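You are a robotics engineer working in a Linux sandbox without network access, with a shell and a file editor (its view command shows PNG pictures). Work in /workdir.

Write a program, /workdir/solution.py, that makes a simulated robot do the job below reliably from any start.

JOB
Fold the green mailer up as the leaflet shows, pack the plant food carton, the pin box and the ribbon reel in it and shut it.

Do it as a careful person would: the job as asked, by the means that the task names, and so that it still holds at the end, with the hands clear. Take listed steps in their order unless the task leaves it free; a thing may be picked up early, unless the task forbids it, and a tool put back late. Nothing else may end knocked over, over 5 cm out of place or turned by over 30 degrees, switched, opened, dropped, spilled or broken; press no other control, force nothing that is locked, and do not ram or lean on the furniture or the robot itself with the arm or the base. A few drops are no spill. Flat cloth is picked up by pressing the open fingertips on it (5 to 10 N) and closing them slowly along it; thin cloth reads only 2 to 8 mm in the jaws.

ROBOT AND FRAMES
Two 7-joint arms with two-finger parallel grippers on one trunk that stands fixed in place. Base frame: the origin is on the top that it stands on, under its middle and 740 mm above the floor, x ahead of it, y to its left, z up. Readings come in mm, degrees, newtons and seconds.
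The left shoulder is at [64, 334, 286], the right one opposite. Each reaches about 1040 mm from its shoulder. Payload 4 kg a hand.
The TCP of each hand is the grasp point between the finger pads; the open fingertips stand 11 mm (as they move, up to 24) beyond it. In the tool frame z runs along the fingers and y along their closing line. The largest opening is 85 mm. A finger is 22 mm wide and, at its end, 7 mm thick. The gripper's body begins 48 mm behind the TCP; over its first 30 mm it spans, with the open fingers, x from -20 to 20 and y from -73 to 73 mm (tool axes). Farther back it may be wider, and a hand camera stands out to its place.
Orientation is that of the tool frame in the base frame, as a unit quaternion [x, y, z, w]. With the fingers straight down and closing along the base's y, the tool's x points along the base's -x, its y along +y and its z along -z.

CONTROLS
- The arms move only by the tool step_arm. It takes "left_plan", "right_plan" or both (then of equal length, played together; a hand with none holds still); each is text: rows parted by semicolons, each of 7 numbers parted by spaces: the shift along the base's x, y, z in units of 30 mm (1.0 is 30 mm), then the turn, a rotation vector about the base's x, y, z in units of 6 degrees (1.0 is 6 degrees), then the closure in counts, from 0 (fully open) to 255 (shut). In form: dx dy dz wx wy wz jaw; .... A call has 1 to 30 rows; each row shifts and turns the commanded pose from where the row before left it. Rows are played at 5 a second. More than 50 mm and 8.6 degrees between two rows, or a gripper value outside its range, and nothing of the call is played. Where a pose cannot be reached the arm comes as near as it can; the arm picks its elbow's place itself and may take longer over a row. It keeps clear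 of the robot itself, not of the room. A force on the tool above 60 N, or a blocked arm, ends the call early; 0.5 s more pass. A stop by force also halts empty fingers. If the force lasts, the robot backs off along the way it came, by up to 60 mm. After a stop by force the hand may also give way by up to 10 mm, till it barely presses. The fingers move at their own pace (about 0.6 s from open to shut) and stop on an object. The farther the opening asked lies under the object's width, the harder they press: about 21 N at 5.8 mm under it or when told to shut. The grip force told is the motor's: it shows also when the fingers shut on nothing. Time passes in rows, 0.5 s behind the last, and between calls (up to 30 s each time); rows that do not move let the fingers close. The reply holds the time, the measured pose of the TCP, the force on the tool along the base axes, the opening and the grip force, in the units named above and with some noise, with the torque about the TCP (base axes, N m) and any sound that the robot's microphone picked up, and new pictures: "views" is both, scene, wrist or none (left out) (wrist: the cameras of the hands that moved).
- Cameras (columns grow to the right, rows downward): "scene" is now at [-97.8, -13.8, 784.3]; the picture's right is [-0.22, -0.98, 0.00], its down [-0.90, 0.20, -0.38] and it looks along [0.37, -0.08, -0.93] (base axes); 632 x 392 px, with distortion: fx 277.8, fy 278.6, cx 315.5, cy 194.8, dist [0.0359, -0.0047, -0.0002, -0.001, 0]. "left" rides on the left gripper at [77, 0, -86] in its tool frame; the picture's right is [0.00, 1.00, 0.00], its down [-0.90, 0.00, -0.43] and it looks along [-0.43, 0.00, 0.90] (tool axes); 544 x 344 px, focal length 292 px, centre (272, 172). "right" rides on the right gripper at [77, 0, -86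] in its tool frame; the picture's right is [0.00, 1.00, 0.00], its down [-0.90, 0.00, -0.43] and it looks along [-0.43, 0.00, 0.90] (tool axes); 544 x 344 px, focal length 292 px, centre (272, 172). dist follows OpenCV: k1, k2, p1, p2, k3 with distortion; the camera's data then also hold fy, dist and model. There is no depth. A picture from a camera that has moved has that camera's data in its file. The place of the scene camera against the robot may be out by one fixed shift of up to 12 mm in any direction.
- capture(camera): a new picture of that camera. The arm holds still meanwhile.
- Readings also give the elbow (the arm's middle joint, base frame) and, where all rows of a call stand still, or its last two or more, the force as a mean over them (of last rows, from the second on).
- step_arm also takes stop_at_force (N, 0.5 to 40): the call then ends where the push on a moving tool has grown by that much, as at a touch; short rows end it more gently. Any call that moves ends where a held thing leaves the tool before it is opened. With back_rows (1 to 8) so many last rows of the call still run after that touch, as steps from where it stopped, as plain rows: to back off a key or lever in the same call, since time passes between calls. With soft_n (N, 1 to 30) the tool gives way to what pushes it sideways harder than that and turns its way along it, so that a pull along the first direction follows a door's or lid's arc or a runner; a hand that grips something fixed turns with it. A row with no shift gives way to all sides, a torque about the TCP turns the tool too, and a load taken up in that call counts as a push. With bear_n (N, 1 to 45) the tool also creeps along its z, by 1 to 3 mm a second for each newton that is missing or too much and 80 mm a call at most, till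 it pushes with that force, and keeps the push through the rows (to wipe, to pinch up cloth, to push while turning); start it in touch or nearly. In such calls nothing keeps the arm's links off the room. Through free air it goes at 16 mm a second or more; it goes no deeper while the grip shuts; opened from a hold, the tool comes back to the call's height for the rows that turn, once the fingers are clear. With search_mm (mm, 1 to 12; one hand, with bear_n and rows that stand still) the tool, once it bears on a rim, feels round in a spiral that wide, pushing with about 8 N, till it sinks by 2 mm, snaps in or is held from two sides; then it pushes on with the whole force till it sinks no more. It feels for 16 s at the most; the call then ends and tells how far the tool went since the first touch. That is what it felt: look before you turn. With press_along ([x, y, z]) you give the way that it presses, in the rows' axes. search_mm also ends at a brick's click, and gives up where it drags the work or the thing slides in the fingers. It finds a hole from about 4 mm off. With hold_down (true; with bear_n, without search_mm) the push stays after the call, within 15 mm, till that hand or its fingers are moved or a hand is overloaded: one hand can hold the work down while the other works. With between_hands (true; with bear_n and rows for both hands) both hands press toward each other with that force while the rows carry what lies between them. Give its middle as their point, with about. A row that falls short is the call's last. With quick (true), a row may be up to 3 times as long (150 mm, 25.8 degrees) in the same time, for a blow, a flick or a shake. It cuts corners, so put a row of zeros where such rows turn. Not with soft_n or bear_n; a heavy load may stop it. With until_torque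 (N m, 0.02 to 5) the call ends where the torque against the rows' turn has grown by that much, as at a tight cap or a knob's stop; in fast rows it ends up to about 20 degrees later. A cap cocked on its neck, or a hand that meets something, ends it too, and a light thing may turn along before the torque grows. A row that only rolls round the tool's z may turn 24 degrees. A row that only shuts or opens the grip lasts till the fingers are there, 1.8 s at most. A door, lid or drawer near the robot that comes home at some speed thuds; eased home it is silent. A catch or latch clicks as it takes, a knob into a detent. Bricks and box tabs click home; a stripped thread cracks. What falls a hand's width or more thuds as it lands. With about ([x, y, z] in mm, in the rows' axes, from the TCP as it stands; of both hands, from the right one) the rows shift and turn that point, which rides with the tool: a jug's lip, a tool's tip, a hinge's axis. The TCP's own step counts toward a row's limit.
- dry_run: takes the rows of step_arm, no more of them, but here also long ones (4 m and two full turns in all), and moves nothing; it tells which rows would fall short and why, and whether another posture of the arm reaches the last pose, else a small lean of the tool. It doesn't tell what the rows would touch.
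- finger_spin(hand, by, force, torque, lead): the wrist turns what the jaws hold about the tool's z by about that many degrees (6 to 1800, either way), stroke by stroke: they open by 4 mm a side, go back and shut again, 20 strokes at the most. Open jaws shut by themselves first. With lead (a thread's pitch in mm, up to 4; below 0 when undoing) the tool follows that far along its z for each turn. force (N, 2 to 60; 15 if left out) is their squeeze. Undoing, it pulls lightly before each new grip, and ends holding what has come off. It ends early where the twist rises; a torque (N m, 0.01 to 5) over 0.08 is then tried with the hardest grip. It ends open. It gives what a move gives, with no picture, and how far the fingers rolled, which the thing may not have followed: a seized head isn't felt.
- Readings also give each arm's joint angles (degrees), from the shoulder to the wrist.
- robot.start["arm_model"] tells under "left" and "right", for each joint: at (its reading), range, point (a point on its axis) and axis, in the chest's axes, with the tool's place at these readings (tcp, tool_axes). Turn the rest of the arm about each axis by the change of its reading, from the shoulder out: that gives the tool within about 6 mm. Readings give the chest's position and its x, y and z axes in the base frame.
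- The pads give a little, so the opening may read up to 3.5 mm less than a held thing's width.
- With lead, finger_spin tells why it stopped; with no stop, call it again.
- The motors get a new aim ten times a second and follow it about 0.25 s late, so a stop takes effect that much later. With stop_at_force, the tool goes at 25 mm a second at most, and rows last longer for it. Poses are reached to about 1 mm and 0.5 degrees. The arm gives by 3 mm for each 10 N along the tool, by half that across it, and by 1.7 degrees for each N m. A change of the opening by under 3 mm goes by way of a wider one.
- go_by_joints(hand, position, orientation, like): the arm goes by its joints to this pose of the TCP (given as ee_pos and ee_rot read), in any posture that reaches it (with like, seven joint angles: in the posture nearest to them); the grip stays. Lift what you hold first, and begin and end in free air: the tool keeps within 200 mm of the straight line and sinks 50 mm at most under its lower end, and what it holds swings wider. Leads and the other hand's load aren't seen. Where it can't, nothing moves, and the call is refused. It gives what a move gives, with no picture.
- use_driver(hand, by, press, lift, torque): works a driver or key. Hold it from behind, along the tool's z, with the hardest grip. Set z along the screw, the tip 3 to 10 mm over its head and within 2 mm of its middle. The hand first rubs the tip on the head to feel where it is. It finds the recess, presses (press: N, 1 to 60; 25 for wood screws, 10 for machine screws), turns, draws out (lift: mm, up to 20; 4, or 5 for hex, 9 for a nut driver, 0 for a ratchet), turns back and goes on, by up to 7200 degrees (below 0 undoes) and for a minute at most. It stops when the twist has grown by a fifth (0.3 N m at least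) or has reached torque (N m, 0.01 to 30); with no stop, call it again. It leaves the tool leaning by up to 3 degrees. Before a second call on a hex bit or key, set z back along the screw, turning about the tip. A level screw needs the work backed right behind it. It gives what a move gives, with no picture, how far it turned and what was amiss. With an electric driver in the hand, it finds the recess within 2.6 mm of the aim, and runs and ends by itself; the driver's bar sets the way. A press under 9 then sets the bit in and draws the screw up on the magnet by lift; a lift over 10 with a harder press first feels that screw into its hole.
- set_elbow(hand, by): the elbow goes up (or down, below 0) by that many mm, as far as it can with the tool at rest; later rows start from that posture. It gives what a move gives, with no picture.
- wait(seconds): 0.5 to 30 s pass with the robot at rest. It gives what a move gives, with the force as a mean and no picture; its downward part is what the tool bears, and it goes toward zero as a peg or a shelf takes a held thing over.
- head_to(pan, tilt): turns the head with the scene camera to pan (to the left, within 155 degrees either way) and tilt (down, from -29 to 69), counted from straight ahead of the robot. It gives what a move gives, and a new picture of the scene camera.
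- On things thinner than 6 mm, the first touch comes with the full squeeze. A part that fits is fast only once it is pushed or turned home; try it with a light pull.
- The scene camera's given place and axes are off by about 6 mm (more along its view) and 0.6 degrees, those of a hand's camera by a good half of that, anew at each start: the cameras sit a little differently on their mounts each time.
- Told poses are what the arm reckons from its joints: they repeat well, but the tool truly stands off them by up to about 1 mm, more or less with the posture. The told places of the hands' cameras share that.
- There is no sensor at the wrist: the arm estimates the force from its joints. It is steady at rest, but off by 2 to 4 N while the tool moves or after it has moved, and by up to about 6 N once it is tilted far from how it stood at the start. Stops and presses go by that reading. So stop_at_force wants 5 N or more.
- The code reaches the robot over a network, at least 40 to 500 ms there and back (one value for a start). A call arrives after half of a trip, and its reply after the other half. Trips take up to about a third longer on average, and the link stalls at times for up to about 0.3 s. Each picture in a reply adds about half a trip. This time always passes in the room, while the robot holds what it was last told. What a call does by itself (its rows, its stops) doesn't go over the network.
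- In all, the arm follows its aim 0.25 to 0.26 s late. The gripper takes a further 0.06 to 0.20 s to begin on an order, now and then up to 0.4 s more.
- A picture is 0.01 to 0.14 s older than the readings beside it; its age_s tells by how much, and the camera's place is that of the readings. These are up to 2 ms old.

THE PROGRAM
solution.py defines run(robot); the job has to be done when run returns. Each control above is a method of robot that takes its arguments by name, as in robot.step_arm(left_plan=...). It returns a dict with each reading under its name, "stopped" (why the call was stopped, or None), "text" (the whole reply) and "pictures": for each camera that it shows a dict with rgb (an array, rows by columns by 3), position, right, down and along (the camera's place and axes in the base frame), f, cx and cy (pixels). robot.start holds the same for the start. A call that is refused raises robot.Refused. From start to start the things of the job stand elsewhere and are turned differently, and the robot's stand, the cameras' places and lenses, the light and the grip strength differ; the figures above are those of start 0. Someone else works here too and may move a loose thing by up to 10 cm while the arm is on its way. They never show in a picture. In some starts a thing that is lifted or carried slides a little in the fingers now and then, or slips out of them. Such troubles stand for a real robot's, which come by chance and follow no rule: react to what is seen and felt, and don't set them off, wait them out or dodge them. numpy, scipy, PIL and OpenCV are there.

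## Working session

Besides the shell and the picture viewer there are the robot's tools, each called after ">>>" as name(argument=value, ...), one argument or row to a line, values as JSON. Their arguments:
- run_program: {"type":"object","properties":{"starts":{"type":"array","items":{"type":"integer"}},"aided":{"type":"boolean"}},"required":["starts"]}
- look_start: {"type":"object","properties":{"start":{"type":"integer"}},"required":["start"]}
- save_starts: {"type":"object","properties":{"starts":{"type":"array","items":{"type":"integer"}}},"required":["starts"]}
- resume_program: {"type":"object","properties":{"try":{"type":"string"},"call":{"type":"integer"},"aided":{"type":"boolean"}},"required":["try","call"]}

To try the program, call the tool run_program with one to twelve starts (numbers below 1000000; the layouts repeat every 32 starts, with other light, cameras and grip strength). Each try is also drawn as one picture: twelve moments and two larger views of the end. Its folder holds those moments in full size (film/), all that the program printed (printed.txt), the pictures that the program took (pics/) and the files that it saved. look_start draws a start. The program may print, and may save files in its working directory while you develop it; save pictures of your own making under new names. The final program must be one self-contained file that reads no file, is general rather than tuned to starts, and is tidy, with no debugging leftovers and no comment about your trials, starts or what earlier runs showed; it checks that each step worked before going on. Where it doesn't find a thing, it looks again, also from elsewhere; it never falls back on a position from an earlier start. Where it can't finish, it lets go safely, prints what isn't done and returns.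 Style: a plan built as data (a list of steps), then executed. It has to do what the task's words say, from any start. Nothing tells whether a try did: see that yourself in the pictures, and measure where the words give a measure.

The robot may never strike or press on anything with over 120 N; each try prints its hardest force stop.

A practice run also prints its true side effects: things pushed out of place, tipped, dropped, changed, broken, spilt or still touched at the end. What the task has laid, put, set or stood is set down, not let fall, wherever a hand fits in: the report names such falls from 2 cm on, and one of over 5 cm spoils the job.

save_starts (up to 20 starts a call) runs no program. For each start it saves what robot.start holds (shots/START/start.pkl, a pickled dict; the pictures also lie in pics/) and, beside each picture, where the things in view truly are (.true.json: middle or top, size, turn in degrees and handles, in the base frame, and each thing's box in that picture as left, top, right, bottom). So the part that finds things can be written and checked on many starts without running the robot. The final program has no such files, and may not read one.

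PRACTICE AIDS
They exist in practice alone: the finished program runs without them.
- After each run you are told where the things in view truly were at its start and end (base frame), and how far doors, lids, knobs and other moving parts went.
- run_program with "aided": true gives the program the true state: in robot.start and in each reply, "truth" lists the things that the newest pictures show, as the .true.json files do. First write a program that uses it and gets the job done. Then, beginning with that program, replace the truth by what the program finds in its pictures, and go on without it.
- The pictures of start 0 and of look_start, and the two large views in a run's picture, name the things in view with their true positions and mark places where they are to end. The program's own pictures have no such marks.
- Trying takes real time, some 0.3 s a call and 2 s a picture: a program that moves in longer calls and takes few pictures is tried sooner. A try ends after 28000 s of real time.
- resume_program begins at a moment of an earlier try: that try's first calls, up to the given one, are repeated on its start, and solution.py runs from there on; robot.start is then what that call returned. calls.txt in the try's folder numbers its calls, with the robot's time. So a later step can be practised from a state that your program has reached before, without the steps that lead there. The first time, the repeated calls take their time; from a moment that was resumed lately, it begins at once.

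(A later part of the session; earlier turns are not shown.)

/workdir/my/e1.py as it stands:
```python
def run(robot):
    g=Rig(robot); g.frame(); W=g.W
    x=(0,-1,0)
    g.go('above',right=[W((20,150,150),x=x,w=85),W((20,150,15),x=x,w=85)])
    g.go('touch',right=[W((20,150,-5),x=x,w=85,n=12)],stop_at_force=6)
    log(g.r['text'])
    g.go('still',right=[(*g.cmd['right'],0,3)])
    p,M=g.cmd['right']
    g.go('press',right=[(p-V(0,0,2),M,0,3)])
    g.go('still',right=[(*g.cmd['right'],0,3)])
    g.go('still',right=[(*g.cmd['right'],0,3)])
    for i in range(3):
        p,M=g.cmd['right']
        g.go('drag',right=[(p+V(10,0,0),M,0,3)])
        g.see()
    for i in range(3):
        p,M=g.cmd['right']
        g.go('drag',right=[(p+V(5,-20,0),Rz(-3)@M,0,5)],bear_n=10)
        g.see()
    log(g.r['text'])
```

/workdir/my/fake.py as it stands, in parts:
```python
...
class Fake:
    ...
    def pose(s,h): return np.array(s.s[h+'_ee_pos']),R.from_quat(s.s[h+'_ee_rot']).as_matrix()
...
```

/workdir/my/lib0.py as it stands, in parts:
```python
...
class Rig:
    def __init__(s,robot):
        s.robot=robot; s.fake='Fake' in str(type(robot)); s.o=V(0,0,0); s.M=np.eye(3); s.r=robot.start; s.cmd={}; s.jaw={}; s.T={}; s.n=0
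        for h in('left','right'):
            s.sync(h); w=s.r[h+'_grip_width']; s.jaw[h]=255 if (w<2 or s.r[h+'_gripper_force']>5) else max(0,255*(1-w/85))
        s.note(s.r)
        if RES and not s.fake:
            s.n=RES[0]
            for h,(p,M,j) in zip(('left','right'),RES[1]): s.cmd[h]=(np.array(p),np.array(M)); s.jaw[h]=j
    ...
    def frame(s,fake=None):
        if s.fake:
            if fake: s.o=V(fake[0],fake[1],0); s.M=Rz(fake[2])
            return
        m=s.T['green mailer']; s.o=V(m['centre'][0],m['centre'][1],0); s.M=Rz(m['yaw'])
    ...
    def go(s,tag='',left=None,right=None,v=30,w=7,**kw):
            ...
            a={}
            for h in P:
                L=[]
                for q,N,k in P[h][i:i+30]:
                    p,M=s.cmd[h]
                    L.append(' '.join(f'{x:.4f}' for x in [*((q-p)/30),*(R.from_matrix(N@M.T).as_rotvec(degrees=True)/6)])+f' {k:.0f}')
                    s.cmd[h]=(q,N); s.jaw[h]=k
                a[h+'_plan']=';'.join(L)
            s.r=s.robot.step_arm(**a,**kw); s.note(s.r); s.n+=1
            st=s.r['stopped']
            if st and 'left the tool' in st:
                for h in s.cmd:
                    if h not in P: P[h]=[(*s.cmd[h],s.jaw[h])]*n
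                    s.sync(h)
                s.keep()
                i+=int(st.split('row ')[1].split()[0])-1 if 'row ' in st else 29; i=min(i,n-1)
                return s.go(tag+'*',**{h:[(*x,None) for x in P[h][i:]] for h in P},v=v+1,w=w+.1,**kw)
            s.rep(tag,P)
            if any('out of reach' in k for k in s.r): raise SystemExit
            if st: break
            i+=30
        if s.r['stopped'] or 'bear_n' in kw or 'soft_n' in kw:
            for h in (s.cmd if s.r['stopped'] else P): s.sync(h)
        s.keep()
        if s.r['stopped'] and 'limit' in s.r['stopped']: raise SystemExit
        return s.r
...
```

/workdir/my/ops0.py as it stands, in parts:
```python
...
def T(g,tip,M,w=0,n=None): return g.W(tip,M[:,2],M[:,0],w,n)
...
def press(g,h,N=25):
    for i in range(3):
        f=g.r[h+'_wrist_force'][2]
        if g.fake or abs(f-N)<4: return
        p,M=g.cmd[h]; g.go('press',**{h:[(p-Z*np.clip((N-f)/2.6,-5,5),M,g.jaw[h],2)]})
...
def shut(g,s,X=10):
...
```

View /workdir/my/a.png

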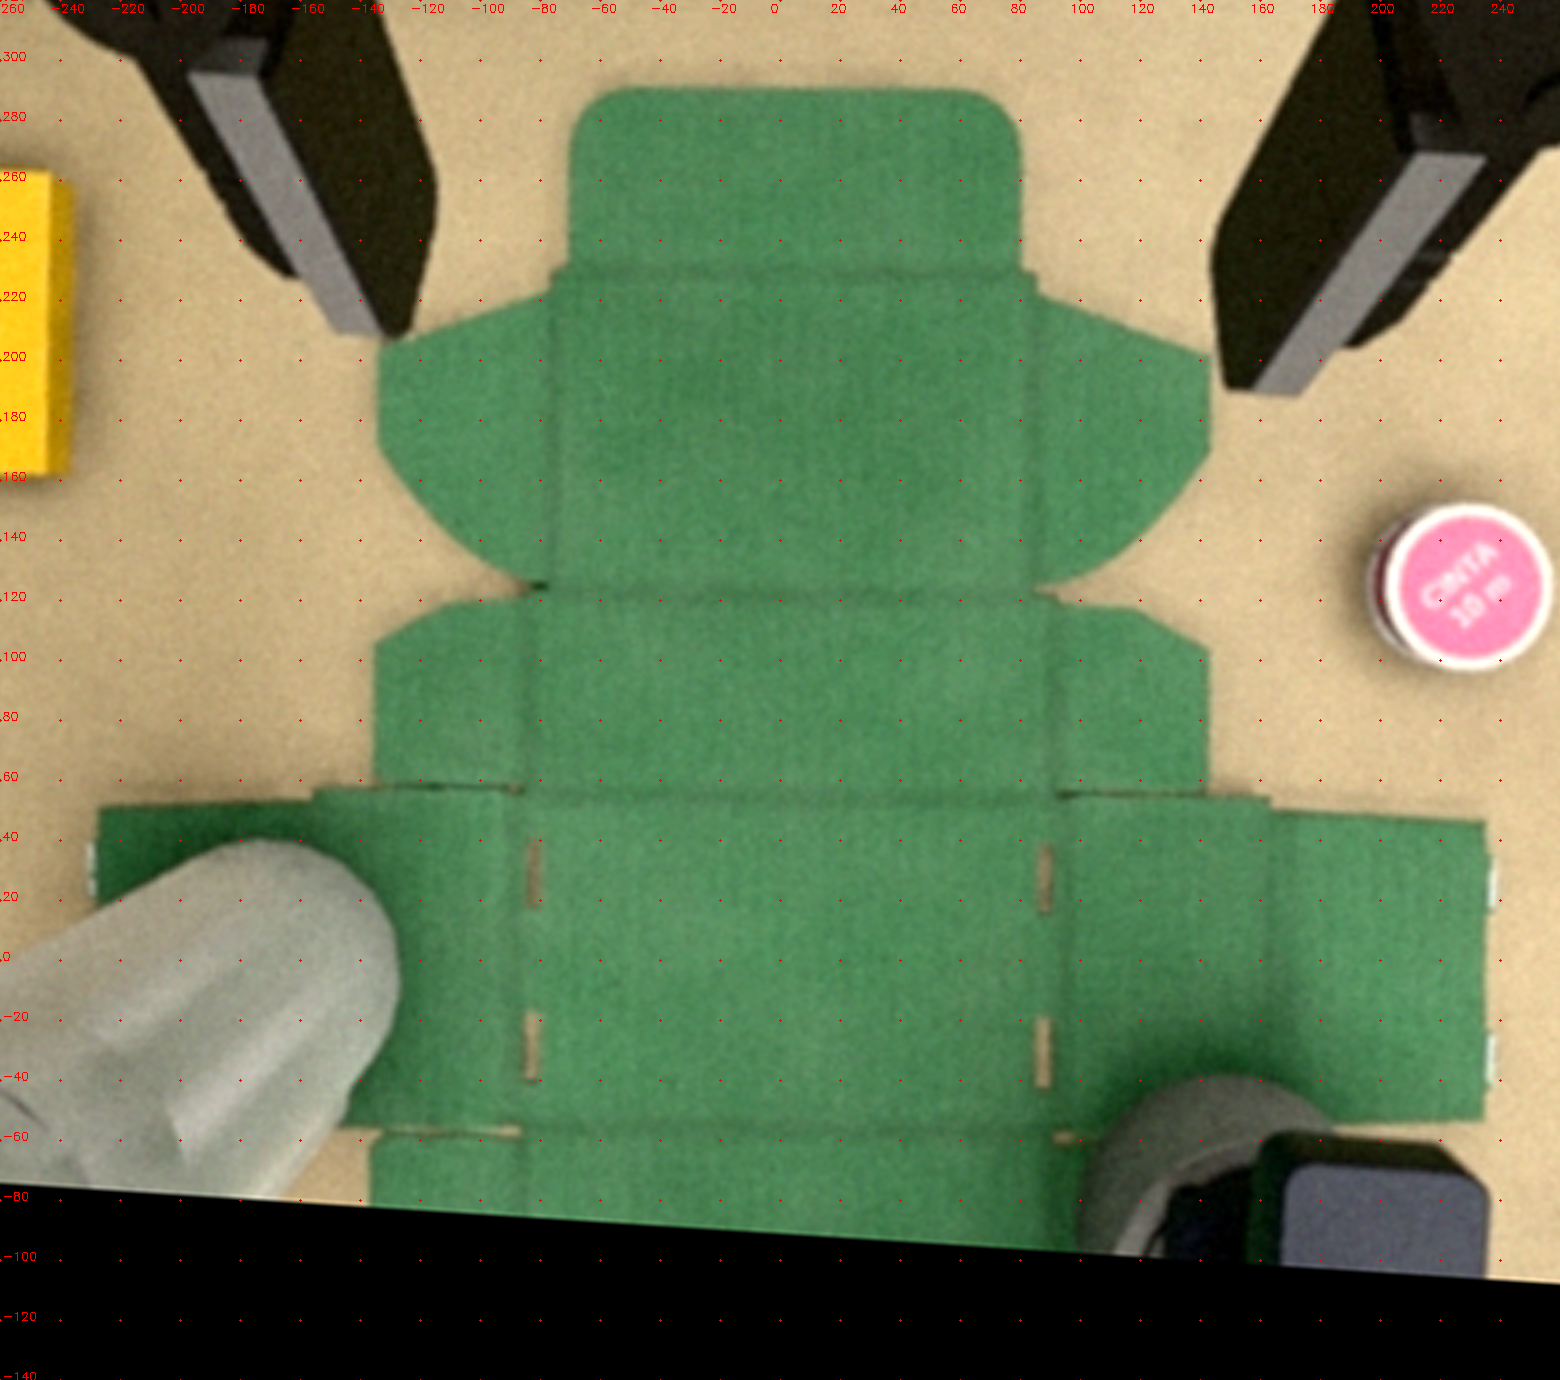

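```bash
mkdir -p /workdir/my/src && cd /workdir/my/src && cat > a_base.py <<'E'
"""Fold the green mailer, pack the carton, the pin box and the reel in it, and shut it.

Lengths are in mm, angles in degrees and forces in newtons. The mailer's own frame has
its origin under the middle of its floor, Y toward the lid and Z up. The mailer is worked
on with its lid toward the robot, so side +1 (its +X) is the left hand's and side -1 the
right hand's; a hand is named by its side.
"""
import itertools
from collections import namedtuple

import cv2
import numpy as np
from scipy import ndimage, sparse
from scipy.optimize import least_squares
from scipy.sparse.csgraph import dijkstra
from scipy.spatial.transform import Rotation

HAND = {1: "left", -1: "right"}
UP = np.array([0.0, 0.0, 1.0])


class Trouble(Exception):
    """A step cannot go on as planned."""


# ---------------------------------------------------------------- geometry

def vec(*values):
    return np.array(values, float)


def norm(v):
    return np.linalg.norm(v, axis=-1)


def unit(v):
    v = np.asarray(v, float)
    return v / np.maximum(norm(v), 1e-9)[..., None]


def dot(a, b):
    return np.sum(a * b, axis=-1)


def sind(angle):
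    return np.sin(np.radians(angle))


def cosd(angle):
    return np.cos(np.radians(angle))


def bearing(y, x):
    return np.degrees(np.arctan2(y, x))


def wrap(angle, period=360):
    return (angle + period / 2) % period - period / 2


def turn(rotation_vector):
    return Rotation.from_rotvec(rotation_vector, degrees=True).as_matrix()


def turn_between(old, new):
    return Rotation.from_matrix(new @ old.T).as_rotvec(degrees=True)


def about_z(angle):
    return np.array([[cosd(angle), -sind(angle), 0], [sind(angle), cosd(angle), 0], [0, 0, 1]])


def to_base(place, points):
    """Base coordinates of points given in a frame that lies at place = (x, y, yaw)."""
    return np.asarray(points, float) @ about_z(place[2]).T + vec(place[0], place[1], 0)


def to_local(place, points):
    return (np.asarray(points, float) - vec(place[0], place[1], 0)) @ about_z(place[2])


def shortfall(value, least):
    return np.maximum(least - value, 0)


class Way(namedtuple("Way", "tip axes width rows squeeze", defaults=(0, 1, False))):
    """A waypoint: the point between the fingers' ends, the tool's axes (as columns), the
    opening, the least number of rows to get there, and whether the jaws are told to shut."""

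    @property
    def tcp(self):
        return self.tip - self.axes[:, 2] * finger_overhang(self.width)

    def but(self, **changes):
        return self._replace(**{"rows": 1, **changes})

    def shifted(self, x=0.0, y=0.0, z=0.0, **changes):
        return self.but(tip=self.tip + vec(x, y, z), **changes)

    def backed(self, distance, **changes):
        return self.but(tip=self.tip - distance * self.axes[:, 2], **changes)

    def at(self, place):
        return self._replace(tip=to_base(place, self.tip), axes=about_z(place[2]) @ self.axes)

    def seen_from(self, place):
        return self._replace(tip=to_local(place, self.tip), axes=about_z(-place[2]) @ self.axes)


def finger_overhang(width):
    """How far the fingers' ends stand beyond the TCP at this opening."""
    return np.sqrt(57.15 ** 2 - (np.clip(width, 0, 85) / 2 - 5) ** 2) - 32.1


def hanging(camera_bearing):
    """Axes of a tool that points straight down and has its camera toward this bearing."""
    return about_z(camera_bearing) @ np.diag([1.0, -1.0, -1.0])


def leaning(front=0.0, side=0.0, camera_bearing=-90.0):
    """Tool axes in the mailer's frame; the wrist leans toward its front and its +X."""
    return turn([0, side, 0]) @ turn([front, 0, 0]) @ hanging(camera_bearing)


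E
cat > b_arm.py <<'E'
# ---------------------------------------------------------------- the robot's body

SHOULDER = {side: vec(60, 330 * side, 285.6) for side in HAND}
UPPER_ARM, FOREARM, WRIST_TO_TCP = 420.8, 314.3, 309.4
MAST = np.array([(0, 0, 25, 54), (0, 0, 70, 48), (32, 0, 108, 48)]
                + [(-6, 0, z, 30) for z in range(150, 700, 35)], float)
PEDESTAL = {side: np.array([(60, 330 * side, z, 52) for z in range(30, 320, 40)], float)
            for side in HAND}
TRUNK = np.vstack([MAST, *PEDESTAL.values()])


def gap(balls, others):
    """The least clearance between two sets of balls (x, y, z, radius), for each pose."""
    a, b = balls[..., :, None, :], others[..., None, :, :]
    return (norm(a[..., :3] - b[..., :3]) - a[..., 3] - b[..., 3]).min(axis=(-1, -2))


class Arm:
    """One arm, elbow up, at each of some waypoints."""

    # Balls in the tool's frame: x, y, z, radius, and how y follows half the opening.
    GRIPPER = np.array(
        [(0, k * y, z, r, k * follows) for k in (1, -1) for y, z, r, follows in
         ((4, 8, 12, 1), (7, -9, 14, 1), (18, -29, 18, 1), (34, -46, 20, 0.5), (48, -66, 22, 0))]
        + [(0, 0, -60, 28, 0), (72, 0, -98, 26, 0), (55, 25, -165, 25, 0), (55, -25, -165, 25, 0)]
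        + [(0, 0, -z, 42, 0) for z in range(105, 316, 35)], float)

    def __init__(self, side, ways, elbow=None):
        self.side = side
        self.axes = np.array([way.axes for way in ways])
        self.width = np.array([way.width for way in ways], float)
        self.along = self.axes[:, :, 2]
        self.tcp = np.array([way.tip for way in ways]) - self.along * finger_overhang(self.width)[:, None]
        self.wrist = self.tcp - WRIST_TO_TCP * self.along
        self.span = norm(self.wrist - SHOULDER[side])
        out = unit(self.wrist - SHOULDER[side])
        up = unit(UP - out * out[:, 2:])
        self.plane = np.cross(up, out)
        cos = np.clip((UPPER_ARM ** 2 + self.span ** 2 - FOREARM ** 2)
                      / (2 * UPPER_ARM * self.span), -1, 1)[:, None]
        self.elbow = SHOULDER[side] + UPPER_ARM * (cos * out + np.sqrt(1 - cos ** 2) * up)
        if elbow is not None:
            self.elbow[:] = elbow

    def hand_balls(self):
        local = np.repeat(self.GRIPPER[None, :, :4], len(self.tcp), axis=0)
        local[:, :, 1] += self.GRIPPER[:, 4] * self.width[:, None] / 2
        local[:, :, :3] = self.tcp[:, None] + local[:, :, :3] @ self.axes.transpose(0, 2, 1)
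        return local

    def balls(self):
        links = np.concatenate([np.linspace(self.wrist, self.elbow, 8, axis=1),
                                np.linspace(self.elbow, SHOULDER[self.side], 9, axis=1)], axis=1)
        links = np.concatenate([links, np.full(links.shape[:2] + (1,), 48.0)], axis=2)
        return np.concatenate([self.hand_balls(), links], axis=1)

    def strain(self):
        """Zero where the pose is within reach and clear of the trunk, else by how much it is not."""
        fore = unit(self.wrist - self.elbow)
        hinge = unit(np.cross(fore, self.along))
        bend = np.degrees(np.arccos(np.clip(dot(fore, self.along), -1, 1)))
        twist = bearing(dot(np.cross(self.plane, hinge), fore), dot(self.plane, hinge))
        camera = self.axes[:, :, 0]
        roll = bearing(dot(hinge, camera), dot(np.cross(self.along, hinge), camera))
        return (shortfall(self.span, 255) + shortfall(715, self.span)
                + shortfall(norm((self.wrist - SHOULDER[self.side])[:, :2]), 150)
                + shortfall(bend, 10) + shortfall(112, bend)
                + shortfall(100, abs(twist)) + shortfall(155, abs(roll))
                + shortfall(gap(self.hand_balls(), TRUNK), 5))


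def to_polar(side, way):
    """The wrist's bearing, distance and height from the shoulder, the tool's lean and its roll."""
    wrist = way.tip - (WRIST_TO_TCP + 20) * way.axes[:, 2] - SHOULDER[side]
    azimuth = bearing(wrist[1], wrist[0])
    axes = about_z(-azimuth) @ way.axes
    lean = unit(np.cross(axes[:, 2], UP)) * np.degrees(np.arccos(np.clip(-axes[2, 2], -1, 1)))
    camera = turn(-lean) @ axes[:, 0]
    return vec(azimuth, norm(wrist[:2]), way.tip[2], lean[0], lean[1], bearing(camera[1], camera[0]))


def from_polar(side, polar, like):
    azimuth, distance, height, lean_x, lean_y, roll = polar
    axes = about_z(azimuth) @ turn([lean_x, lean_y, 0]) @ hanging(roll)
    tip = SHOULDER[side] + distance * vec(cosd(azimuth), sind(azimuth), 0) + (WRIST_TO_TCP + 20) * axes[:, 2]
    return like.but(tip=vec(tip[0], tip[1], height), axes=axes)


class Rig:
    """Plays waypoints (base frame) on the robot and keeps track of where each hand is aimed."""

    ROW_MM, ROW_DEGREES, MAX_ROWS = 30.0, 7.0, 30
    NEWTONS_PER_MM = 2.6

    def __init__(self, robot):
        self.robot = robot
        self.reply = robot.start
        self.aim = {side: self.measured(side) for side in HAND}
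        self.clicked = False

    def reading(self, side, name):
        return np.array(self.reply[f"{HAND[side]}_{name}"], float)

    def measured(self, side):
        axes = Rotation.from_quat(self.reading(side, "ee_rot")).as_matrix()
        width = float(np.clip(self.reading(side, "grip_width"), 0, 85))
        return Way(self.reading(side, "ee_pos") + axes[:, 2] * finger_overhang(width), axes, width)

    def body(self, side):
        return Arm(side, [self.measured(side)], self.reading(side, "elbow")).balls()[0]

    def resync(self, side):
        """Take the measured pose for the aim; the jaws keep their order."""
        now, aim = self.measured(side), self.aim[side]
        self.aim[side] = aim.but(tip=now.tcp + now.axes[:, 2] * finger_overhang(aim.width), axes=now.axes)

    def call(self, control, **arguments):
        try:
            reply = getattr(self.robot, control)(**arguments)
        except self.robot.Refused as refusal:
            raise Trouble(f"{control} was refused: {refusal}") from refusal
        self.reply = {**self.reply, **reply}
        self.clicked |= "click" in str(reply.get("heard"))
        return reply

    def rows(self, start, ways, pace):
        """The waypoints cut into steps that fit a row."""
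        steps = []
        for way in ways:
            shift, rotation = way.tcp - start.tcp, turn_between(start.axes, way.axes)
            count = max(way.rows, int(np.ceil(max(norm(shift) / (self.ROW_MM * pace),
                                                  norm(rotation) / min(self.ROW_DEGREES * pace, 8.3)))))
            for part in np.arange(1, count + 1) / count:
                axes = turn(rotation * part) @ start.axes
                width = start.width + (way.width - start.width) * part
                tip = start.tcp + shift * part + axes[:, 2] * finger_overhang(width)
                steps.append(Way(tip, axes, width, 1, way.squeeze))
            start = way
        return steps

    def plan_text(self, side, steps):
        rows = []
        for last, step in zip([self.aim[side]] + steps, steps):
            numbers = [*(step.tcp - last.tcp) / 30, *turn_between(last.axes, step.axes) / 6]
            jaw = 255 if step.squeeze else np.clip(255 - 3 * step.width, 0, 255)
            rows.append(" ".join(f"{number:.4f}" for number in numbers) + f" {jaw:.0f}")
        return ";".join(rows)

    def move(self, paths, pace=1.0, touch=None):
        """Move the hands along paths = {side: waypoints}. With touch (a force), stop where
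        something is met. Gives whether the move ran to its end."""
        steps = {side: self.rows(self.aim[side], ways, pace) for side, ways in paths.items()}
        count = max(map(len, steps.values()))
        steps = {side: rows + rows[-1:] * (count - len(rows)) for side, rows in steps.items()}
        for first in range(0, count, self.MAX_ROWS):
            part = {side: rows[first:first + self.MAX_ROWS] for side, rows in steps.items()}
            plans = {f"{HAND[side]}_plan": self.plan_text(side, rows) for side, rows in part.items()}
            reply = self.call("step_arm", **plans, **({"stop_at_force": touch} if touch else {}))
            self.aim.update({side: rows[-1] for side, rows in part.items()})
            if reply["stopped"]:
                left_over = {side: rows[first:] for side, rows in steps.items()}
                return self.after_stop(reply["stopped"], left_over, pace, touch)
            if any("out of reach" in key for key in reply):
                for side in paths:
                    self.resync(side)
                raise Trouble("a pose was out of reach")
        return True

    def after_stop(self, reason, steps, pace, touch):
        """A stop takes both hands' aims back to where they are. Card that slips out from
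        between open fingers is no reason to halt, so such a move is played to its end."""
        resting = {side: [aim] for side, aim in self.aim.items() if side not in steps}
        for side in HAND:
            self.resync(side)
        if "left the tool" in reason and not any(self.aim[side].squeeze for side in HAND):
            row = int(reason.split("row ")[1].split()[0]) if "row " in reason else self.MAX_ROWS
            rest = {side: rows[min(row, len(rows)) - 1:] for side, rows in steps.items()}
            return self.move({**resting, **rest}, pace * 1.02, touch)
        if touch and "limit" not in reason and "left the tool" not in reason:
            return False
        raise Trouble(reason)

    def press(self, side, force):
        """Bear down with this force on what the hand rests on."""
        for _ in range(3):
            missing = force - self.reading(side, "wrist_force")[2]
            if abs(missing) < 4:
                return
            sink = np.clip(missing / self.NEWTONS_PER_MM, -5, 5)
            self.move({side: [self.aim[side].shifted(z=-sink, rows=2)]})


E
cd /workdir; grep -h -o "stopped[^|]*\|the held thing[^|]*\|force[^|]*limit[^|]*" runs/*/log.txt runs/*/calls.txt | cut -c1-200 | sort | uniq -c | sort -rn | head -12; head -5 runs/039_start27/calls.txt | cut -c1-300; grep -h "out of reach" runs/*/log.txt | cut -c1-700 | head -3
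```

```text
      2 stopped in row 3 (right hand): the held thing left the tool; the commanded pose is now the 
      2 stopped in row 3 (left hand): the held thing left the tool; the commanded pose is now the  
      1 stopped in row 6 (right hand): the force on the tool passed its limit at 60 N (the readings are from after the stop); the commanded pose is now the measured one 
      1 stopped in row 3 (right hand): the held thing left the tool; the commanded pose is now the measured one
      1 stopped in row 3 (right hand): the force on the tool passed its limit at 60 N (the readings are from after the stop); the commanded pose is now the measured one 
      1 stopped in row 3 (right hand): the force on the tool passed its limit at 60 N (the reading {'stops so far': '1, the hardest at 60 N'}
      1 stopped in row 2 (left hand): the force on the tool passed its limit at 66 N (the readings are from after the stop); the commanded pose is now the measured one 
      1 stopped in row 12 (left hand): the force on the tool changed by as much as was asked; the  
      1 stopped in row 11 (right hand): the force on the tool changed by as much as was asked; the 
      1 stopped in row 10 (right hand): the force on the tool changed by as much as was asked; the commanded pose now lies on the row's line, as far along as the tool got {"right joints allow a turn about the
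      1 stopped in row 10 (right hand): the force on the tool changed by as much as was asked; the commanded pose now lies on the row's line, as far along as the tool got
      1 stopped in row 1 (right hand): the held thing left the tool; the commanded pose is now the 
1 5.5 s step_arm
2 10.4 s step_arm
3 15.6 s step_arm
4 18.5 s step_arm
5 19.9 s step_arm
2 down t=6.4 | l tip[55.2, -164.9, 174.5] e[25.2, -24.9, 154.5] F[0, -1, 0] w0 | r tip[-58.8, 5.3, 138.2] e[-18.7, 0.2, 123.2] F[1, 2, 1] w60  {'right hand out of reach, approached as far as the arm can': 'row 1 (row 1: joint 6, 7 at its end (1 is at the shoulder); short by 15.0 mm and 0.0 degrees)'}
16 ear t=48 | (l F(2,3,22)) | r (-132,-50,8) e(-75,-20,0) F(0,-1,-1) w0 q(-86,145,77,67,-141)  {'right hand out of reach, approached as far as the arm can': 'row 11 (row 11: joint 4 at its end (1 is at the shoulder); short by 8.0 mm and 0.0 degrees)'}
68 hold t=140 | (l F(21,9,-2)) | r (-143,-55,131) e(-103,-54,133) F(-22,-10,5) w54 q(-15,127,-6,49,-38)  {'right hand out of reach, approached as far as the arm can': 'row 4 (row 4: the arm would meet the other arm; short by 22.0 mm and 1.0 degrees)'}
```

```bash
cd /workdir/my/src && cat > c_model.py <<'E'
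# ---------------------------------------------------------------- the mailer's shape

Panel = namedtuple("Panel", "parent hinge out outline")


def part(side, name):
    return f"{HAND[side]} {name}"


def mirrored(*half):
    return list(half) + [(-x, y) for x, y in reversed(half)]


def side_panels(s):
    """The panels on one side, as they lie in the flat blank."""
    def strip(x0, x1, y0, y1):
        return [(x0, -y0), (x1, -y1), (x1, y1), (x0, y0)]

    ear = [(90, 59.5), (140, 59.5), (140, 107), (118, 121), (90, 123)]
    wing = [(82, 129), (102, 134), (122, 149), (141, 173), (141, 205), (82, 227)]
    panels = {
        "front ear": ("front wall", 90, [(x, -y) for x, y in ear]),
        "back ear": ("back wall", 90, ear),
        "outer wall": ("floor", 93.2, strip(93.2, 162.2, 56.5, 56.5)),
        "wall top": (part(s, "outer wall"), 162.2, strip(162.2, 169.2, 52.5, 52.5)),
        "inner wall": (part(s, "wall top"), 169.2, strip(169.2, 235, 52.5, 50)),
        "wing": ("lid", 82, wing)}
    return {part(s, name): Panel(parent, (s * x, 0), (s, 0), [(s * u, v) for u, v in outline])
            for name, (parent, x, outline) in panels.items()}


PANELS = {
    "floor": Panel(None, (0, 0), (0, 1), mirrored((93.2, -56.5), (93.2, 56.5))),
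    "front wall": Panel("floor", (0, -56.5), (0, -1), mirrored((90, -125.5), (90, -56.5))),
    "back wall": Panel("floor", (0, 56.5), (0, 1), mirrored((90, 56.5), (90, 125.6))),
    "lid": Panel("back wall", (0, 125.6), (0, 1), mirrored((82, 125.6), (82, 235.2))),
    "tuck": Panel("lid", (0, 235.2), (0, 1), mirrored((77, 235.2), (77, 281), (72, 292), (61, 297))),
    **side_panels(1), **side_panels(-1)}
INDEX = {name: i for i, name in enumerate(PANELS)}


class Blank:
    """Tables of the flat blank: its hinges, the bounds of its panels, and points on edges and faces."""

    def __init__(self):
        self.hinges = np.array([(*panel.hinge, 1.5) for panel in PANELS.values()])
        self.axes = np.cross([(*panel.out, 0) for panel in PANELS.values()], UP)
        self.carried_by = np.eye(len(PANELS), dtype=bool)
        self.bounds = np.tile(vec(0, 0, 1e3), (len(PANELS), 8, 1))
        edges = []
        for i, panel in enumerate(PANELS.values()):
            if panel.parent:
                self.carried_by[i] |= self.carried_by[INDEX[panel.parent]]
            corners = np.array(panel.outline, float)
            for k, (a, b) in enumerate(zip(corners, np.roll(corners, -1, axis=0))):
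                out = unit(vec(b[1] - a[1], a[0] - b[0]))
                out *= np.sign(out @ (a - corners.mean(axis=0)))
                self.bounds[i, k] = (*out, out @ a)
                count = int(norm(b - a) / 7.5)
                edges += [(i, *(a + (b - a) * (n + 0.5) / count), 1.5, *out, 0) for n in range(count)]
        edges = np.array(edges)
        self.edge_panel, self.edge_point, self.edge_out = edges[:, 0].astype(int), edges[:, 1:4], edges[:, 4:]
        self.edge_is_cut = self.depth(self.edge_point + self.edge_out).max(axis=1) < 0
        grid = np.mgrid[-230:231:20, -117:297:18, 3:4].reshape(3, -1).T.astype(float)
        self.face_point = grid[self.depth(grid).max(axis=1) >= 0]
        self.face_panel = self.depth(self.face_point).argmax(axis=1)

    def depth(self, points):
        """How far each point lies within each panel; points may be given for each panel."""
        points = points.reshape(len(points), -1, 1, 3)
        return (self.bounds[..., 2] - points[..., 0] * self.bounds[..., 0]
                - points[..., 1] * self.bounds[..., 1]).min(axis=-1)

    def margin(self, points):
        """How far each point lies within the blank's outline (below 0: outside it)."""
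        distance = norm(points[:, None, :2] - self.edge_point[self.edge_is_cut, :2]).min(axis=1)
        return np.where(self.depth(points).max(axis=1) >= 0, distance, -distance)


BLANK = Blank()


class Mailer:
    """Where the mailer lies, how far each crease is folded, and how sure each of those angles is."""

    def __init__(self):
        self.place = np.zeros(3)
        self.angles = np.zeros(len(PANELS))
        self.doubt = np.full(len(PANELS), 0.3)
        self.doubt[INDEX["floor"]] = 0.01

    def __getitem__(self, name):
        return self.angles[INDEX[name]]

    def expect(self, name, angle, doubt=5.0):
        self.angles[INDEX[name]], self.doubt[INDEX[name]] = angle, doubt

    def frames(self):
        """Each panel's rotation and shift, from the flat blank into the base frame."""
        folds = turn(BLANK.axes * self.angles[:, None])
        rotations, shifts = [about_z(self.place[2])], [vec(*self.place[:2], 0)]
        for panel, fold, hinge in list(zip(PANELS.values(), folds, BLANK.hinges))[1:]:
            rotation, shift = rotations[INDEX[panel.parent]], shifts[INDEX[panel.parent]]
            rotations.append(rotation @ fold)
            shifts.append(shift + rotation @ (hinge - fold @ hinge))
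        return np.array(rotations), np.array(shifts)

    def surface(self):
        rotations, shifts = self.frames()
        return apply(rotations[BLANK.face_panel], BLANK.face_point) + shifts[BLANK.face_panel]


def apply(rotations, points):
    return np.einsum("...ij,...j->...i", rotations, points)


def range_to_card(frames, eye, points):
    """How far from the eye the ray through each point first meets a panel."""
    rotations, shifts = frames
    origin = apply(rotations.transpose(0, 2, 1), eye - shifts)
    rays = np.einsum("pji,nj->npi", rotations, unit(points - eye))
    reach = (1.5 - origin[:, 2]) / np.where(abs(rays[..., 2]) < 1e-6, 1e-6, rays[..., 2])
    hit = (reach > 0) & (BLANK.depth(origin + rays * reach[..., None]) > -0.5)
    return np.where(hit, reach, np.inf).min(axis=1)


E
cat > d_vision.py <<'E'
# ---------------------------------------------------------------- seeing

UNKNOWN, TABLE, GREEN, YELLOW, PURPLE, PINK, FLOOR, CLUTTER = range(8)


def colour_labels(rgb):
    hue, saturation, value = cv2.split(cv2.cvtColor(rgb / 255, cv2.COLOR_RGB2HSV))
    warm = (hue > 24) & (hue < 64)
    beige = warm & (saturation > 0.15) & (saturation < 0.42) & (value > 0.45)
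    table = np.median(saturation[beige]) if beige.sum() > 500 else 0.28
    labels = np.full(hue.shape, UNKNOWN, np.uint8)
    labels[(saturation < 0.3) & (value < 0.5)] = FLOOR
    labels[(saturation < 0.5 * table) & (value > 0.62)] = CLUTTER
    labels[(hue > 10) & (hue < 37) & (saturation > table + 0.2) & (value > 0.25)] = CLUTTER
    labels[warm & (saturation > 0.62 * table) & (saturation < table + 0.12) & (value > 0.45)] = TABLE
    labels[(hue > 37) & (hue < 64) & (saturation > table + 0.16) & (value > 0.5)] = YELLOW
    labels[(hue > 95) & (hue < 165) & (saturation > 0.2) & (value > 0.12)] = GREEN
    labels[(hue > 250) & (hue < 310) & (saturation > 0.22) & (value > 0.2)] = PURPLE
    labels[(hue > 316) & (hue < 359) & (saturation > 0.22) & (value > 0.3)] = PINK
    return labels


class View:
    """One picture. Its mount (a shift and a small turn, in the camera's axes) corrects the
    camera's told place; the array is shared by all pictures of that camera."""

    def __init__(self, camera, picture, mount, body):
        self.camera, self.mount, self.body = camera, mount, body
        self.told_eye = np.array(picture["position"], float)
        self.told_axes = np.array([picture["right"], picture["down"], picture["along"]], float)
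        self.focal = vec(picture["f"], picture.get("fy", picture["f"]))
        self.centre = vec(picture["cx"], picture["cy"])
        self.distortion = picture.get("dist", np.zeros(5))
        rgb = cv2.GaussianBlur(np.asarray(picture["rgb"], np.float32), (0, 0), 0.7)
        self.labels = colour_labels(rgb)
        self.greenness = rgb @ np.float32([-0.62, 1, -0.38])
        self.size = vec(rgb.shape[1], rgb.shape[0])

    @property
    def eye(self):
        return self.told_eye + self.mount[:3] @ self.told_axes

    @property
    def axes(self):
        return turn(self.mount[3:]).T @ self.told_axes

    def project(self, points):
        """Pixels of base points; those that cannot be in the picture come far outside it."""
        local = (points - self.eye) @ self.axes.T
        x, y = np.moveaxis(local[..., :2] / np.maximum(local[..., 2:], 1.0), -1, 0)
        k1, k2, p1, p2, k3 = self.distortion
        r2 = x * x + y * y
        radial = 1 + r2 * (k1 + r2 * (k2 + r2 * k3))
        bent = np.stack([x * radial + 2 * p1 * x * y + p2 * (r2 + 2 * x * x),
                         y * radial + 2 * p2 * x * y + p1 * (r2 + 2 * y * y)], axis=-1)
        return np.where((r2 < 3)[..., None], bent * self.focal + self.centre, -1e3)

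    def on_level(self, pixel, height):
        """Roughly, the point at this height that a pixel shows."""
        ray = vec(*(pixel - self.centre) / self.focal, 1) @ self.axes
        return self.eye + ray * (height - self.eye[2]) / min(ray[2], -0.05)

    def within(self, pixels, border=0):
        return ((pixels >= border) & (pixels <= self.size - 1 - border)).all(axis=-1)

    def label_at(self, points):
        pixels = self.project(points)
        column, row = np.moveaxis(np.clip(np.rint(pixels), 0, self.size - 1).astype(int), -1, 0)
        return np.where(self.within(pixels), self.labels[row, column], UNKNOWN)

    def hidden(self, points, margin=0.0):
        """Whether the robot stands between the camera and each point."""
        balls = self.body[norm(self.body[:, :3] - self.eye) > self.body[:, 3] + 15]
        centres = balls[:, :3] - self.eye
        radii = balls[:, 3] + margin * np.minimum(norm(centres) / 300, 1)
        along = unit(points - self.eye) @ centres.T
        between = (along > 0) & (along < norm(points - self.eye)[..., None] + radii / 2)
        return (between & (dot(centres, centres) - along ** 2 < radii ** 2)).any(axis=-1)


Edges = namedtuple("Edges", "panel point out scale shift found")


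def visible_edges(view, frames, chosen):
    """Points of the mailer's edges at which green should end in this view: their panel,
    place, outward direction across the line of sight, and pixels per mm."""
    eye = view.eye
    panel, is_cut = BLANK.edge_panel[chosen], BLANK.edge_is_cut[chosen]
    rotations = frames[0][panel]
    middle = apply(rotations, BLANK.edge_point[chosen]) + frames[1][panel]
    in_plane = apply(rotations, BLANK.edge_out[chosen])
    face = rotations[:, :, 2] * np.sign(dot(eye - middle, rotations[:, :, 2]))[:, None]
    out = unit(np.cross(np.cross(face, in_plane), middle - eye))
    out *= np.sign(dot(out, in_plane))[:, None]
    point = middle + 1.5 * np.where(is_cut[:, None], face, out)
    pixels = view.project(point)
    scale = norm(view.project(point + out) - pixels)
    keep = view.within(pixels, 6) & (dot(out, in_plane) > 0.2) & ~view.hidden(point, 3)
    panel, is_cut, face, point, out, scale = (a[keep] for a in (panel, is_cut, face, point, out, scale))
    if keep.any():
        in_front = range_to_card(frames, eye, point - out * (2 / scale)[:, None]) > norm(point - eye) - 8
        behind = range_to_card(frames, eye, point + out * (3 / scale + 1)[:, None])
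        rim_shows = is_cut & (-3 * dot(face, out) * scale > 1.8) & (behind > norm(point - eye) - 8)
        keep = in_front & (np.isinf(behind) | rim_shows)
        panel, point, out, scale = (a[keep] for a in (panel, point, out, scale))
    return panel, point, out, scale


def match_edges(view, frames, reach, chosen=slice(None)):
    """For each visible edge point, how far outward (within reach mm) the green really ends."""
    panel, point, out, scale = visible_edges(view, frames, chosen)
    if not len(panel):
        return Edges(panel, point, out, scale, np.zeros(0), np.zeros(0, bool))
    window = np.clip(reach * scale, 1.5, 30)
    steps = np.arange(-np.ceil(window.max()) - 3, np.ceil(window.max()) + 3.1, 0.5)
    pixels = view.project(point)
    lines = pixels[:, None] + steps[:, None] * unit(view.project(point + out) - pixels)[:, None]
    profile = cv2.remap(view.greenness, lines.astype(np.float32), None, cv2.INTER_LINEAR,
                        borderMode=cv2.BORDER_REPLICATE)
    inner, outer, offset = profile[:, 2:-8], profile[:, 8:-2], abs(steps[5:-5]) / window[:, None]
    score = np.where(offset <= 1, (inner - 1.8 * np.maximum(outer, 0)) * (1 - 0.4 * offset), 0)
    near = score.argmax(axis=1)[:, None] + np.arange(10)
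    fall = np.take_along_axis(-np.diff(profile, axis=1), near, axis=1)
    fall = np.maximum(fall - 0.4 * fall.max(axis=1, keepdims=True), 1e-6)
    shift = dot(fall, steps[near] + 0.25) / fall.sum(axis=1)
    found = (score.max(axis=1) > 9) & (abs(shift) <= window)
    return Edges(panel, point, out, scale, shift / scale, found)


def fit_mailer(mailer, views, reaches=(14, 10, 7, 5, 4, 3, 3), calibrate=False):
    """Bring the mailer's place and creases (with calibrate, also the cameras' mounts) into
    line with the edges in the views. Gives the share of its edges that were found."""
    mounts = {view.camera: view.mount for view in views} if calibrate else {}
    expected = mailer.angles.copy()
    leeway = np.concatenate([vec(50, 50, 20), mailer.doubt]
                            + [vec(3, 3, 4, 0.3, 0.3, 0.3) * (2 if name == "scene" else 1) for name in mounts])
    for reach in reaches:
        frames = mailer.frames()
        axes, hinges = apply(frames[0], BLANK.axes), apply(frames[0], BLANK.hinges) + frames[1]
        normal = np.diag(leeway ** -2.0)
        pull = normal @ np.concatenate([np.zeros(3), expected - mailer.angles, *(-m for m in mounts.values())])
        found = []
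        for view in views:
            edges = match_edges(view, frames, reach)
            found.extend(edges.found)
            panel, point, out, scale, shift, _ = (a[edges.found] for a in edges)
            lever = np.radians(dot(np.cross(axes, point[:, None] - hinges), out[:, None]))
            swing = np.radians(np.cross(point - frames[1][0], out)[:, 2:])
            camera = -np.hstack([out @ view.told_axes.T,
                                 np.radians(np.cross(point - view.eye, out)) @ view.told_axes.T])
            slopes = np.hstack([out[:, :2], swing, lever * BLANK.carried_by[panel]]
                               + [camera * (name == view.camera) for name in mounts])
            noise = np.hypot(0.6, 0.8 / scale)
            weight = noise ** -2.0 / (1 + (shift / np.maximum(noise, reach / 3)) ** 2) ** 2
            normal += slopes.T @ (slopes * weight[:, None])
            pull += slopes.T @ (weight * shift)
        change = np.linalg.solve(normal, pull)
        mailer.place = mailer.place + change[:3]
        mailer.angles = mailer.angles + change[3:3 + len(PANELS)]
        for mount, step in zip(mounts.values(), change[3 + len(PANELS):].reshape(-1, 6)):
            mount += step
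    return np.mean(found) if len(found) >= 20 else 0.0


def scan_crease(mailer, views, name, low, high):
    """Set one crease to the angle in a range that the edges in the views bear out best."""
    chosen = BLANK.carried_by[BLANK.edge_panel, INDEX[name]]
    angles, support = np.arange(low, high + 1, 3.0), []
    for angle in angles:
        mailer.expect(name, angle)
        matches = [match_edges(view, mailer.frames(), 2.5, chosen) for view in views]
        support.append(sum(((edges.found - 0.4) * np.minimum(edges.scale, 1)).sum() for edges in matches))
    mailer.expect(name, angles[np.argmax(ndimage.gaussian_filter1d(support, 0.8))])


def search_mailer(mailer, views, span, yaws):
    """Put the mailer, within span mm of its place and at one of the yaws, where it covers most green."""
    cell = 6
    shape = to_local(mailer.place, mailer.surface())
    levels, level = np.unique(np.rint(shape[:, 2] / 12) * 12, return_inverse=True)
    inner, rim = span // cell, int(norm(shape[:, :2]).max() / cell) + 1
    offsets = np.mgrid[-inner - rim:inner + rim + 1, -inner - rim:inner + rim + 1, 0:1][..., 0]
    ground = np.moveaxis(offsets, 0, -1) * cell + vec(*mailer.place[:2], 0)
    worth = np.zeros(CLUTTER + 1, np.float32)
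    worth[[GREEN, TABLE]] = 1, -1.5
    evidence = [sum(worth[view.label_at(ground + UP * z)] for view in views) for z in levels]
    size, best = 2 * inner + 1, []
    for yaw in yaws:
        cells = np.rint(shape @ about_z(yaw).T / cell).astype(int)[:, :2] + rim
        total = sum(evidence[k][i:i + size, j:j + size] for (i, j), k in zip(cells, level))
        peak = np.array(np.unravel_index(total.argmax(), total.shape))
        best.append((total.max(), *(mailer.place[:2] + (peak - inner) * cell), yaw))
    mailer.place = vec(*max(best)[1:])


E
cd /workdir && cat > my/t1.py <<'E'
import pickle,json,time,sys
for f in('a_base','b_arm','c_model','d_vision'): exec(open(f'my/src/{f}.py').read())
class Rb: pass
def draw(view,rgb,m,reach=3,z=2):
    im=cv2.resize(rgb[...,::-1],None,fx=z,fy=z,interpolation=cv2.INTER_CUBIC)
    e=match_edges(view,m.frames(),reach)
    for p,f in zip(view.project(e.point),e.found): cv2.circle(im,tuple(np.rint((p+.5)*z-.5).astype(int).tolist()),1+z//2,(255,0,0) if f else (0,0,255),-1)
    return im
if __name__=='__main__':
  for s in range(32):
    r=Rb(); r.start=pickle.load(open(f'shots/{s}/start.pkl','rb')); g=Rig(r)
    body=np.vstack([TRUNK,g.body(1),g.body(-1)])
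    V=[View(c,p,np.zeros(6),body) for c,p in r.start['pictures'].items()]
    t=[t for t in json.load(open(f'shots/{s}/pics/000_scene.true.json'))['things'] if t['name']=='green mailer'][0]; tr=vec(*t['centre'][:2],t['yaw'])
    m=Mailer(); m.place=vec(200,0,0); t0=time.time(); search_mailer(m,V,600,range(0,360,5)); a=m.place.copy(); t1=time.time()
    q=fit_mailer(m,V); e=lambda p:np.round([*(p-tr)[:2],wrap(p[2]-tr[2])],1)
    print(s,e(a),e(m.place),round(q,2),round(t1-t0,2),round(time.time()-t1,2))
E
python3 my/t1.py
```

```text
0 [-6. -7.  2.] [-5.3 -7.4  1.4] 0.66 0.29 0.07
1 [-3. -1. -1.] [-0.3 -1.   0.2] 0.89 0.29 0.04
2 [ -2. -23.  -3.] [ -4.8 -25.8  -1.2] 0.67 0.29 0.05
3 [-6. -3. -1.] [-5.2 -5.8 -0.9] 0.43 0.3 0.06
4 [ 3. 10.  1.] [ 1.2 12.5 -0.5] 0.65 0.3 0.05
5 [16.  9. -3.] [15.3  7.2 -4.1] 0.23 0.28 0.08
6 [11. -1.  3.] [1.9 8.  0.3] 0.81 0.29 0.05
7 [ 2. 16. -3.] [-1.8  3.2 -0.8] 0.58 0.29 0.06
8 [-12.  -2.  -1.] [-13.5  -1.7  -0.2] 0.9 0.27 0.05
9 [-3.  5.  1.] [-3.5  4.3  0.7] 0.65 0.28 0.05
10 [ 6. 12. -2.] [ 5.9  9.8 -1.7] 0.53 0.29 0.07
11 [  7. -14.   4.] [ 1.8 -9.   2.3] 0.56 0.28 0.08
12 [-14. -13.  -1.] [-14.2 -12.3  -0.2] 0.68 0.28 0.06
13 [ 0. -4. -1.] [-3.6 -1.9 -0.4] 0.61 0.29 0.06
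14 [ 8. -3. -1.] [ 9.8 -4.  -1.9] 0.53 0.28 0.05
15 [-7.  3. -1.] [ 0.7 -2.9  0.1] 0.54 0.29 0.05
16 [ 0.  3. -2.] [-4.4  0.7 -0.4] 0.5 0.28 0.06
17 [ 7. 27. -1.] [ 8.1 34.4 -1.6] 0.35 0.29 0.07
18 [ 13. -11.   0.] [  8.1 -12.1   0.1] 0.41 0.31 0.08
19 [-7. -1.  0.] [-7.  -2.8  0.2] 0.69 0.25 0.05
20 [-6. 13. -2.] [-1.8  3.6 -0.7] 0.38 0.27 0.06
21 [14.  2. -1.] [ 9.5  2.5 -1. ] 0.29 0.27 0.06
22 [-4. -6.  2.] [-2.  -2.   1.1] 0.57 0.27 0.05
23 [ 15. -10.  -1.] [21.2 -3.7  0.6] 0.64 0.26 0.06
24 [ -5. -11.   2.] [-2.5 -1.8 -0.4] 0.97 0.25 0.04
25 [ 5. -2. -1.] [2.8 0.7 0.2] 0.94 0.26 0.05
26 [ 9. -1.  0.] [8.8 2.2 0.4] 0.61 0.27 0.06
27 [20. 11.  2.] [13.8 10.7  1.2] 0.46 0.26 0.04
28 [ 8.  6. -2.] [-1.7  0.7  0.1] 0.75 0.26 0.07
29 [ 2.  5. -1.] [-0.6  4.7 -1.6] 0.71 0.26 0.05
30 [7. 4. 0.] [ 2.2  1.7 -0.6] 0.85 0.27 0.05
31 [-5.  9. -2.] [-2.5  3.6 -0.3] 0.84 0.27 0.04
```

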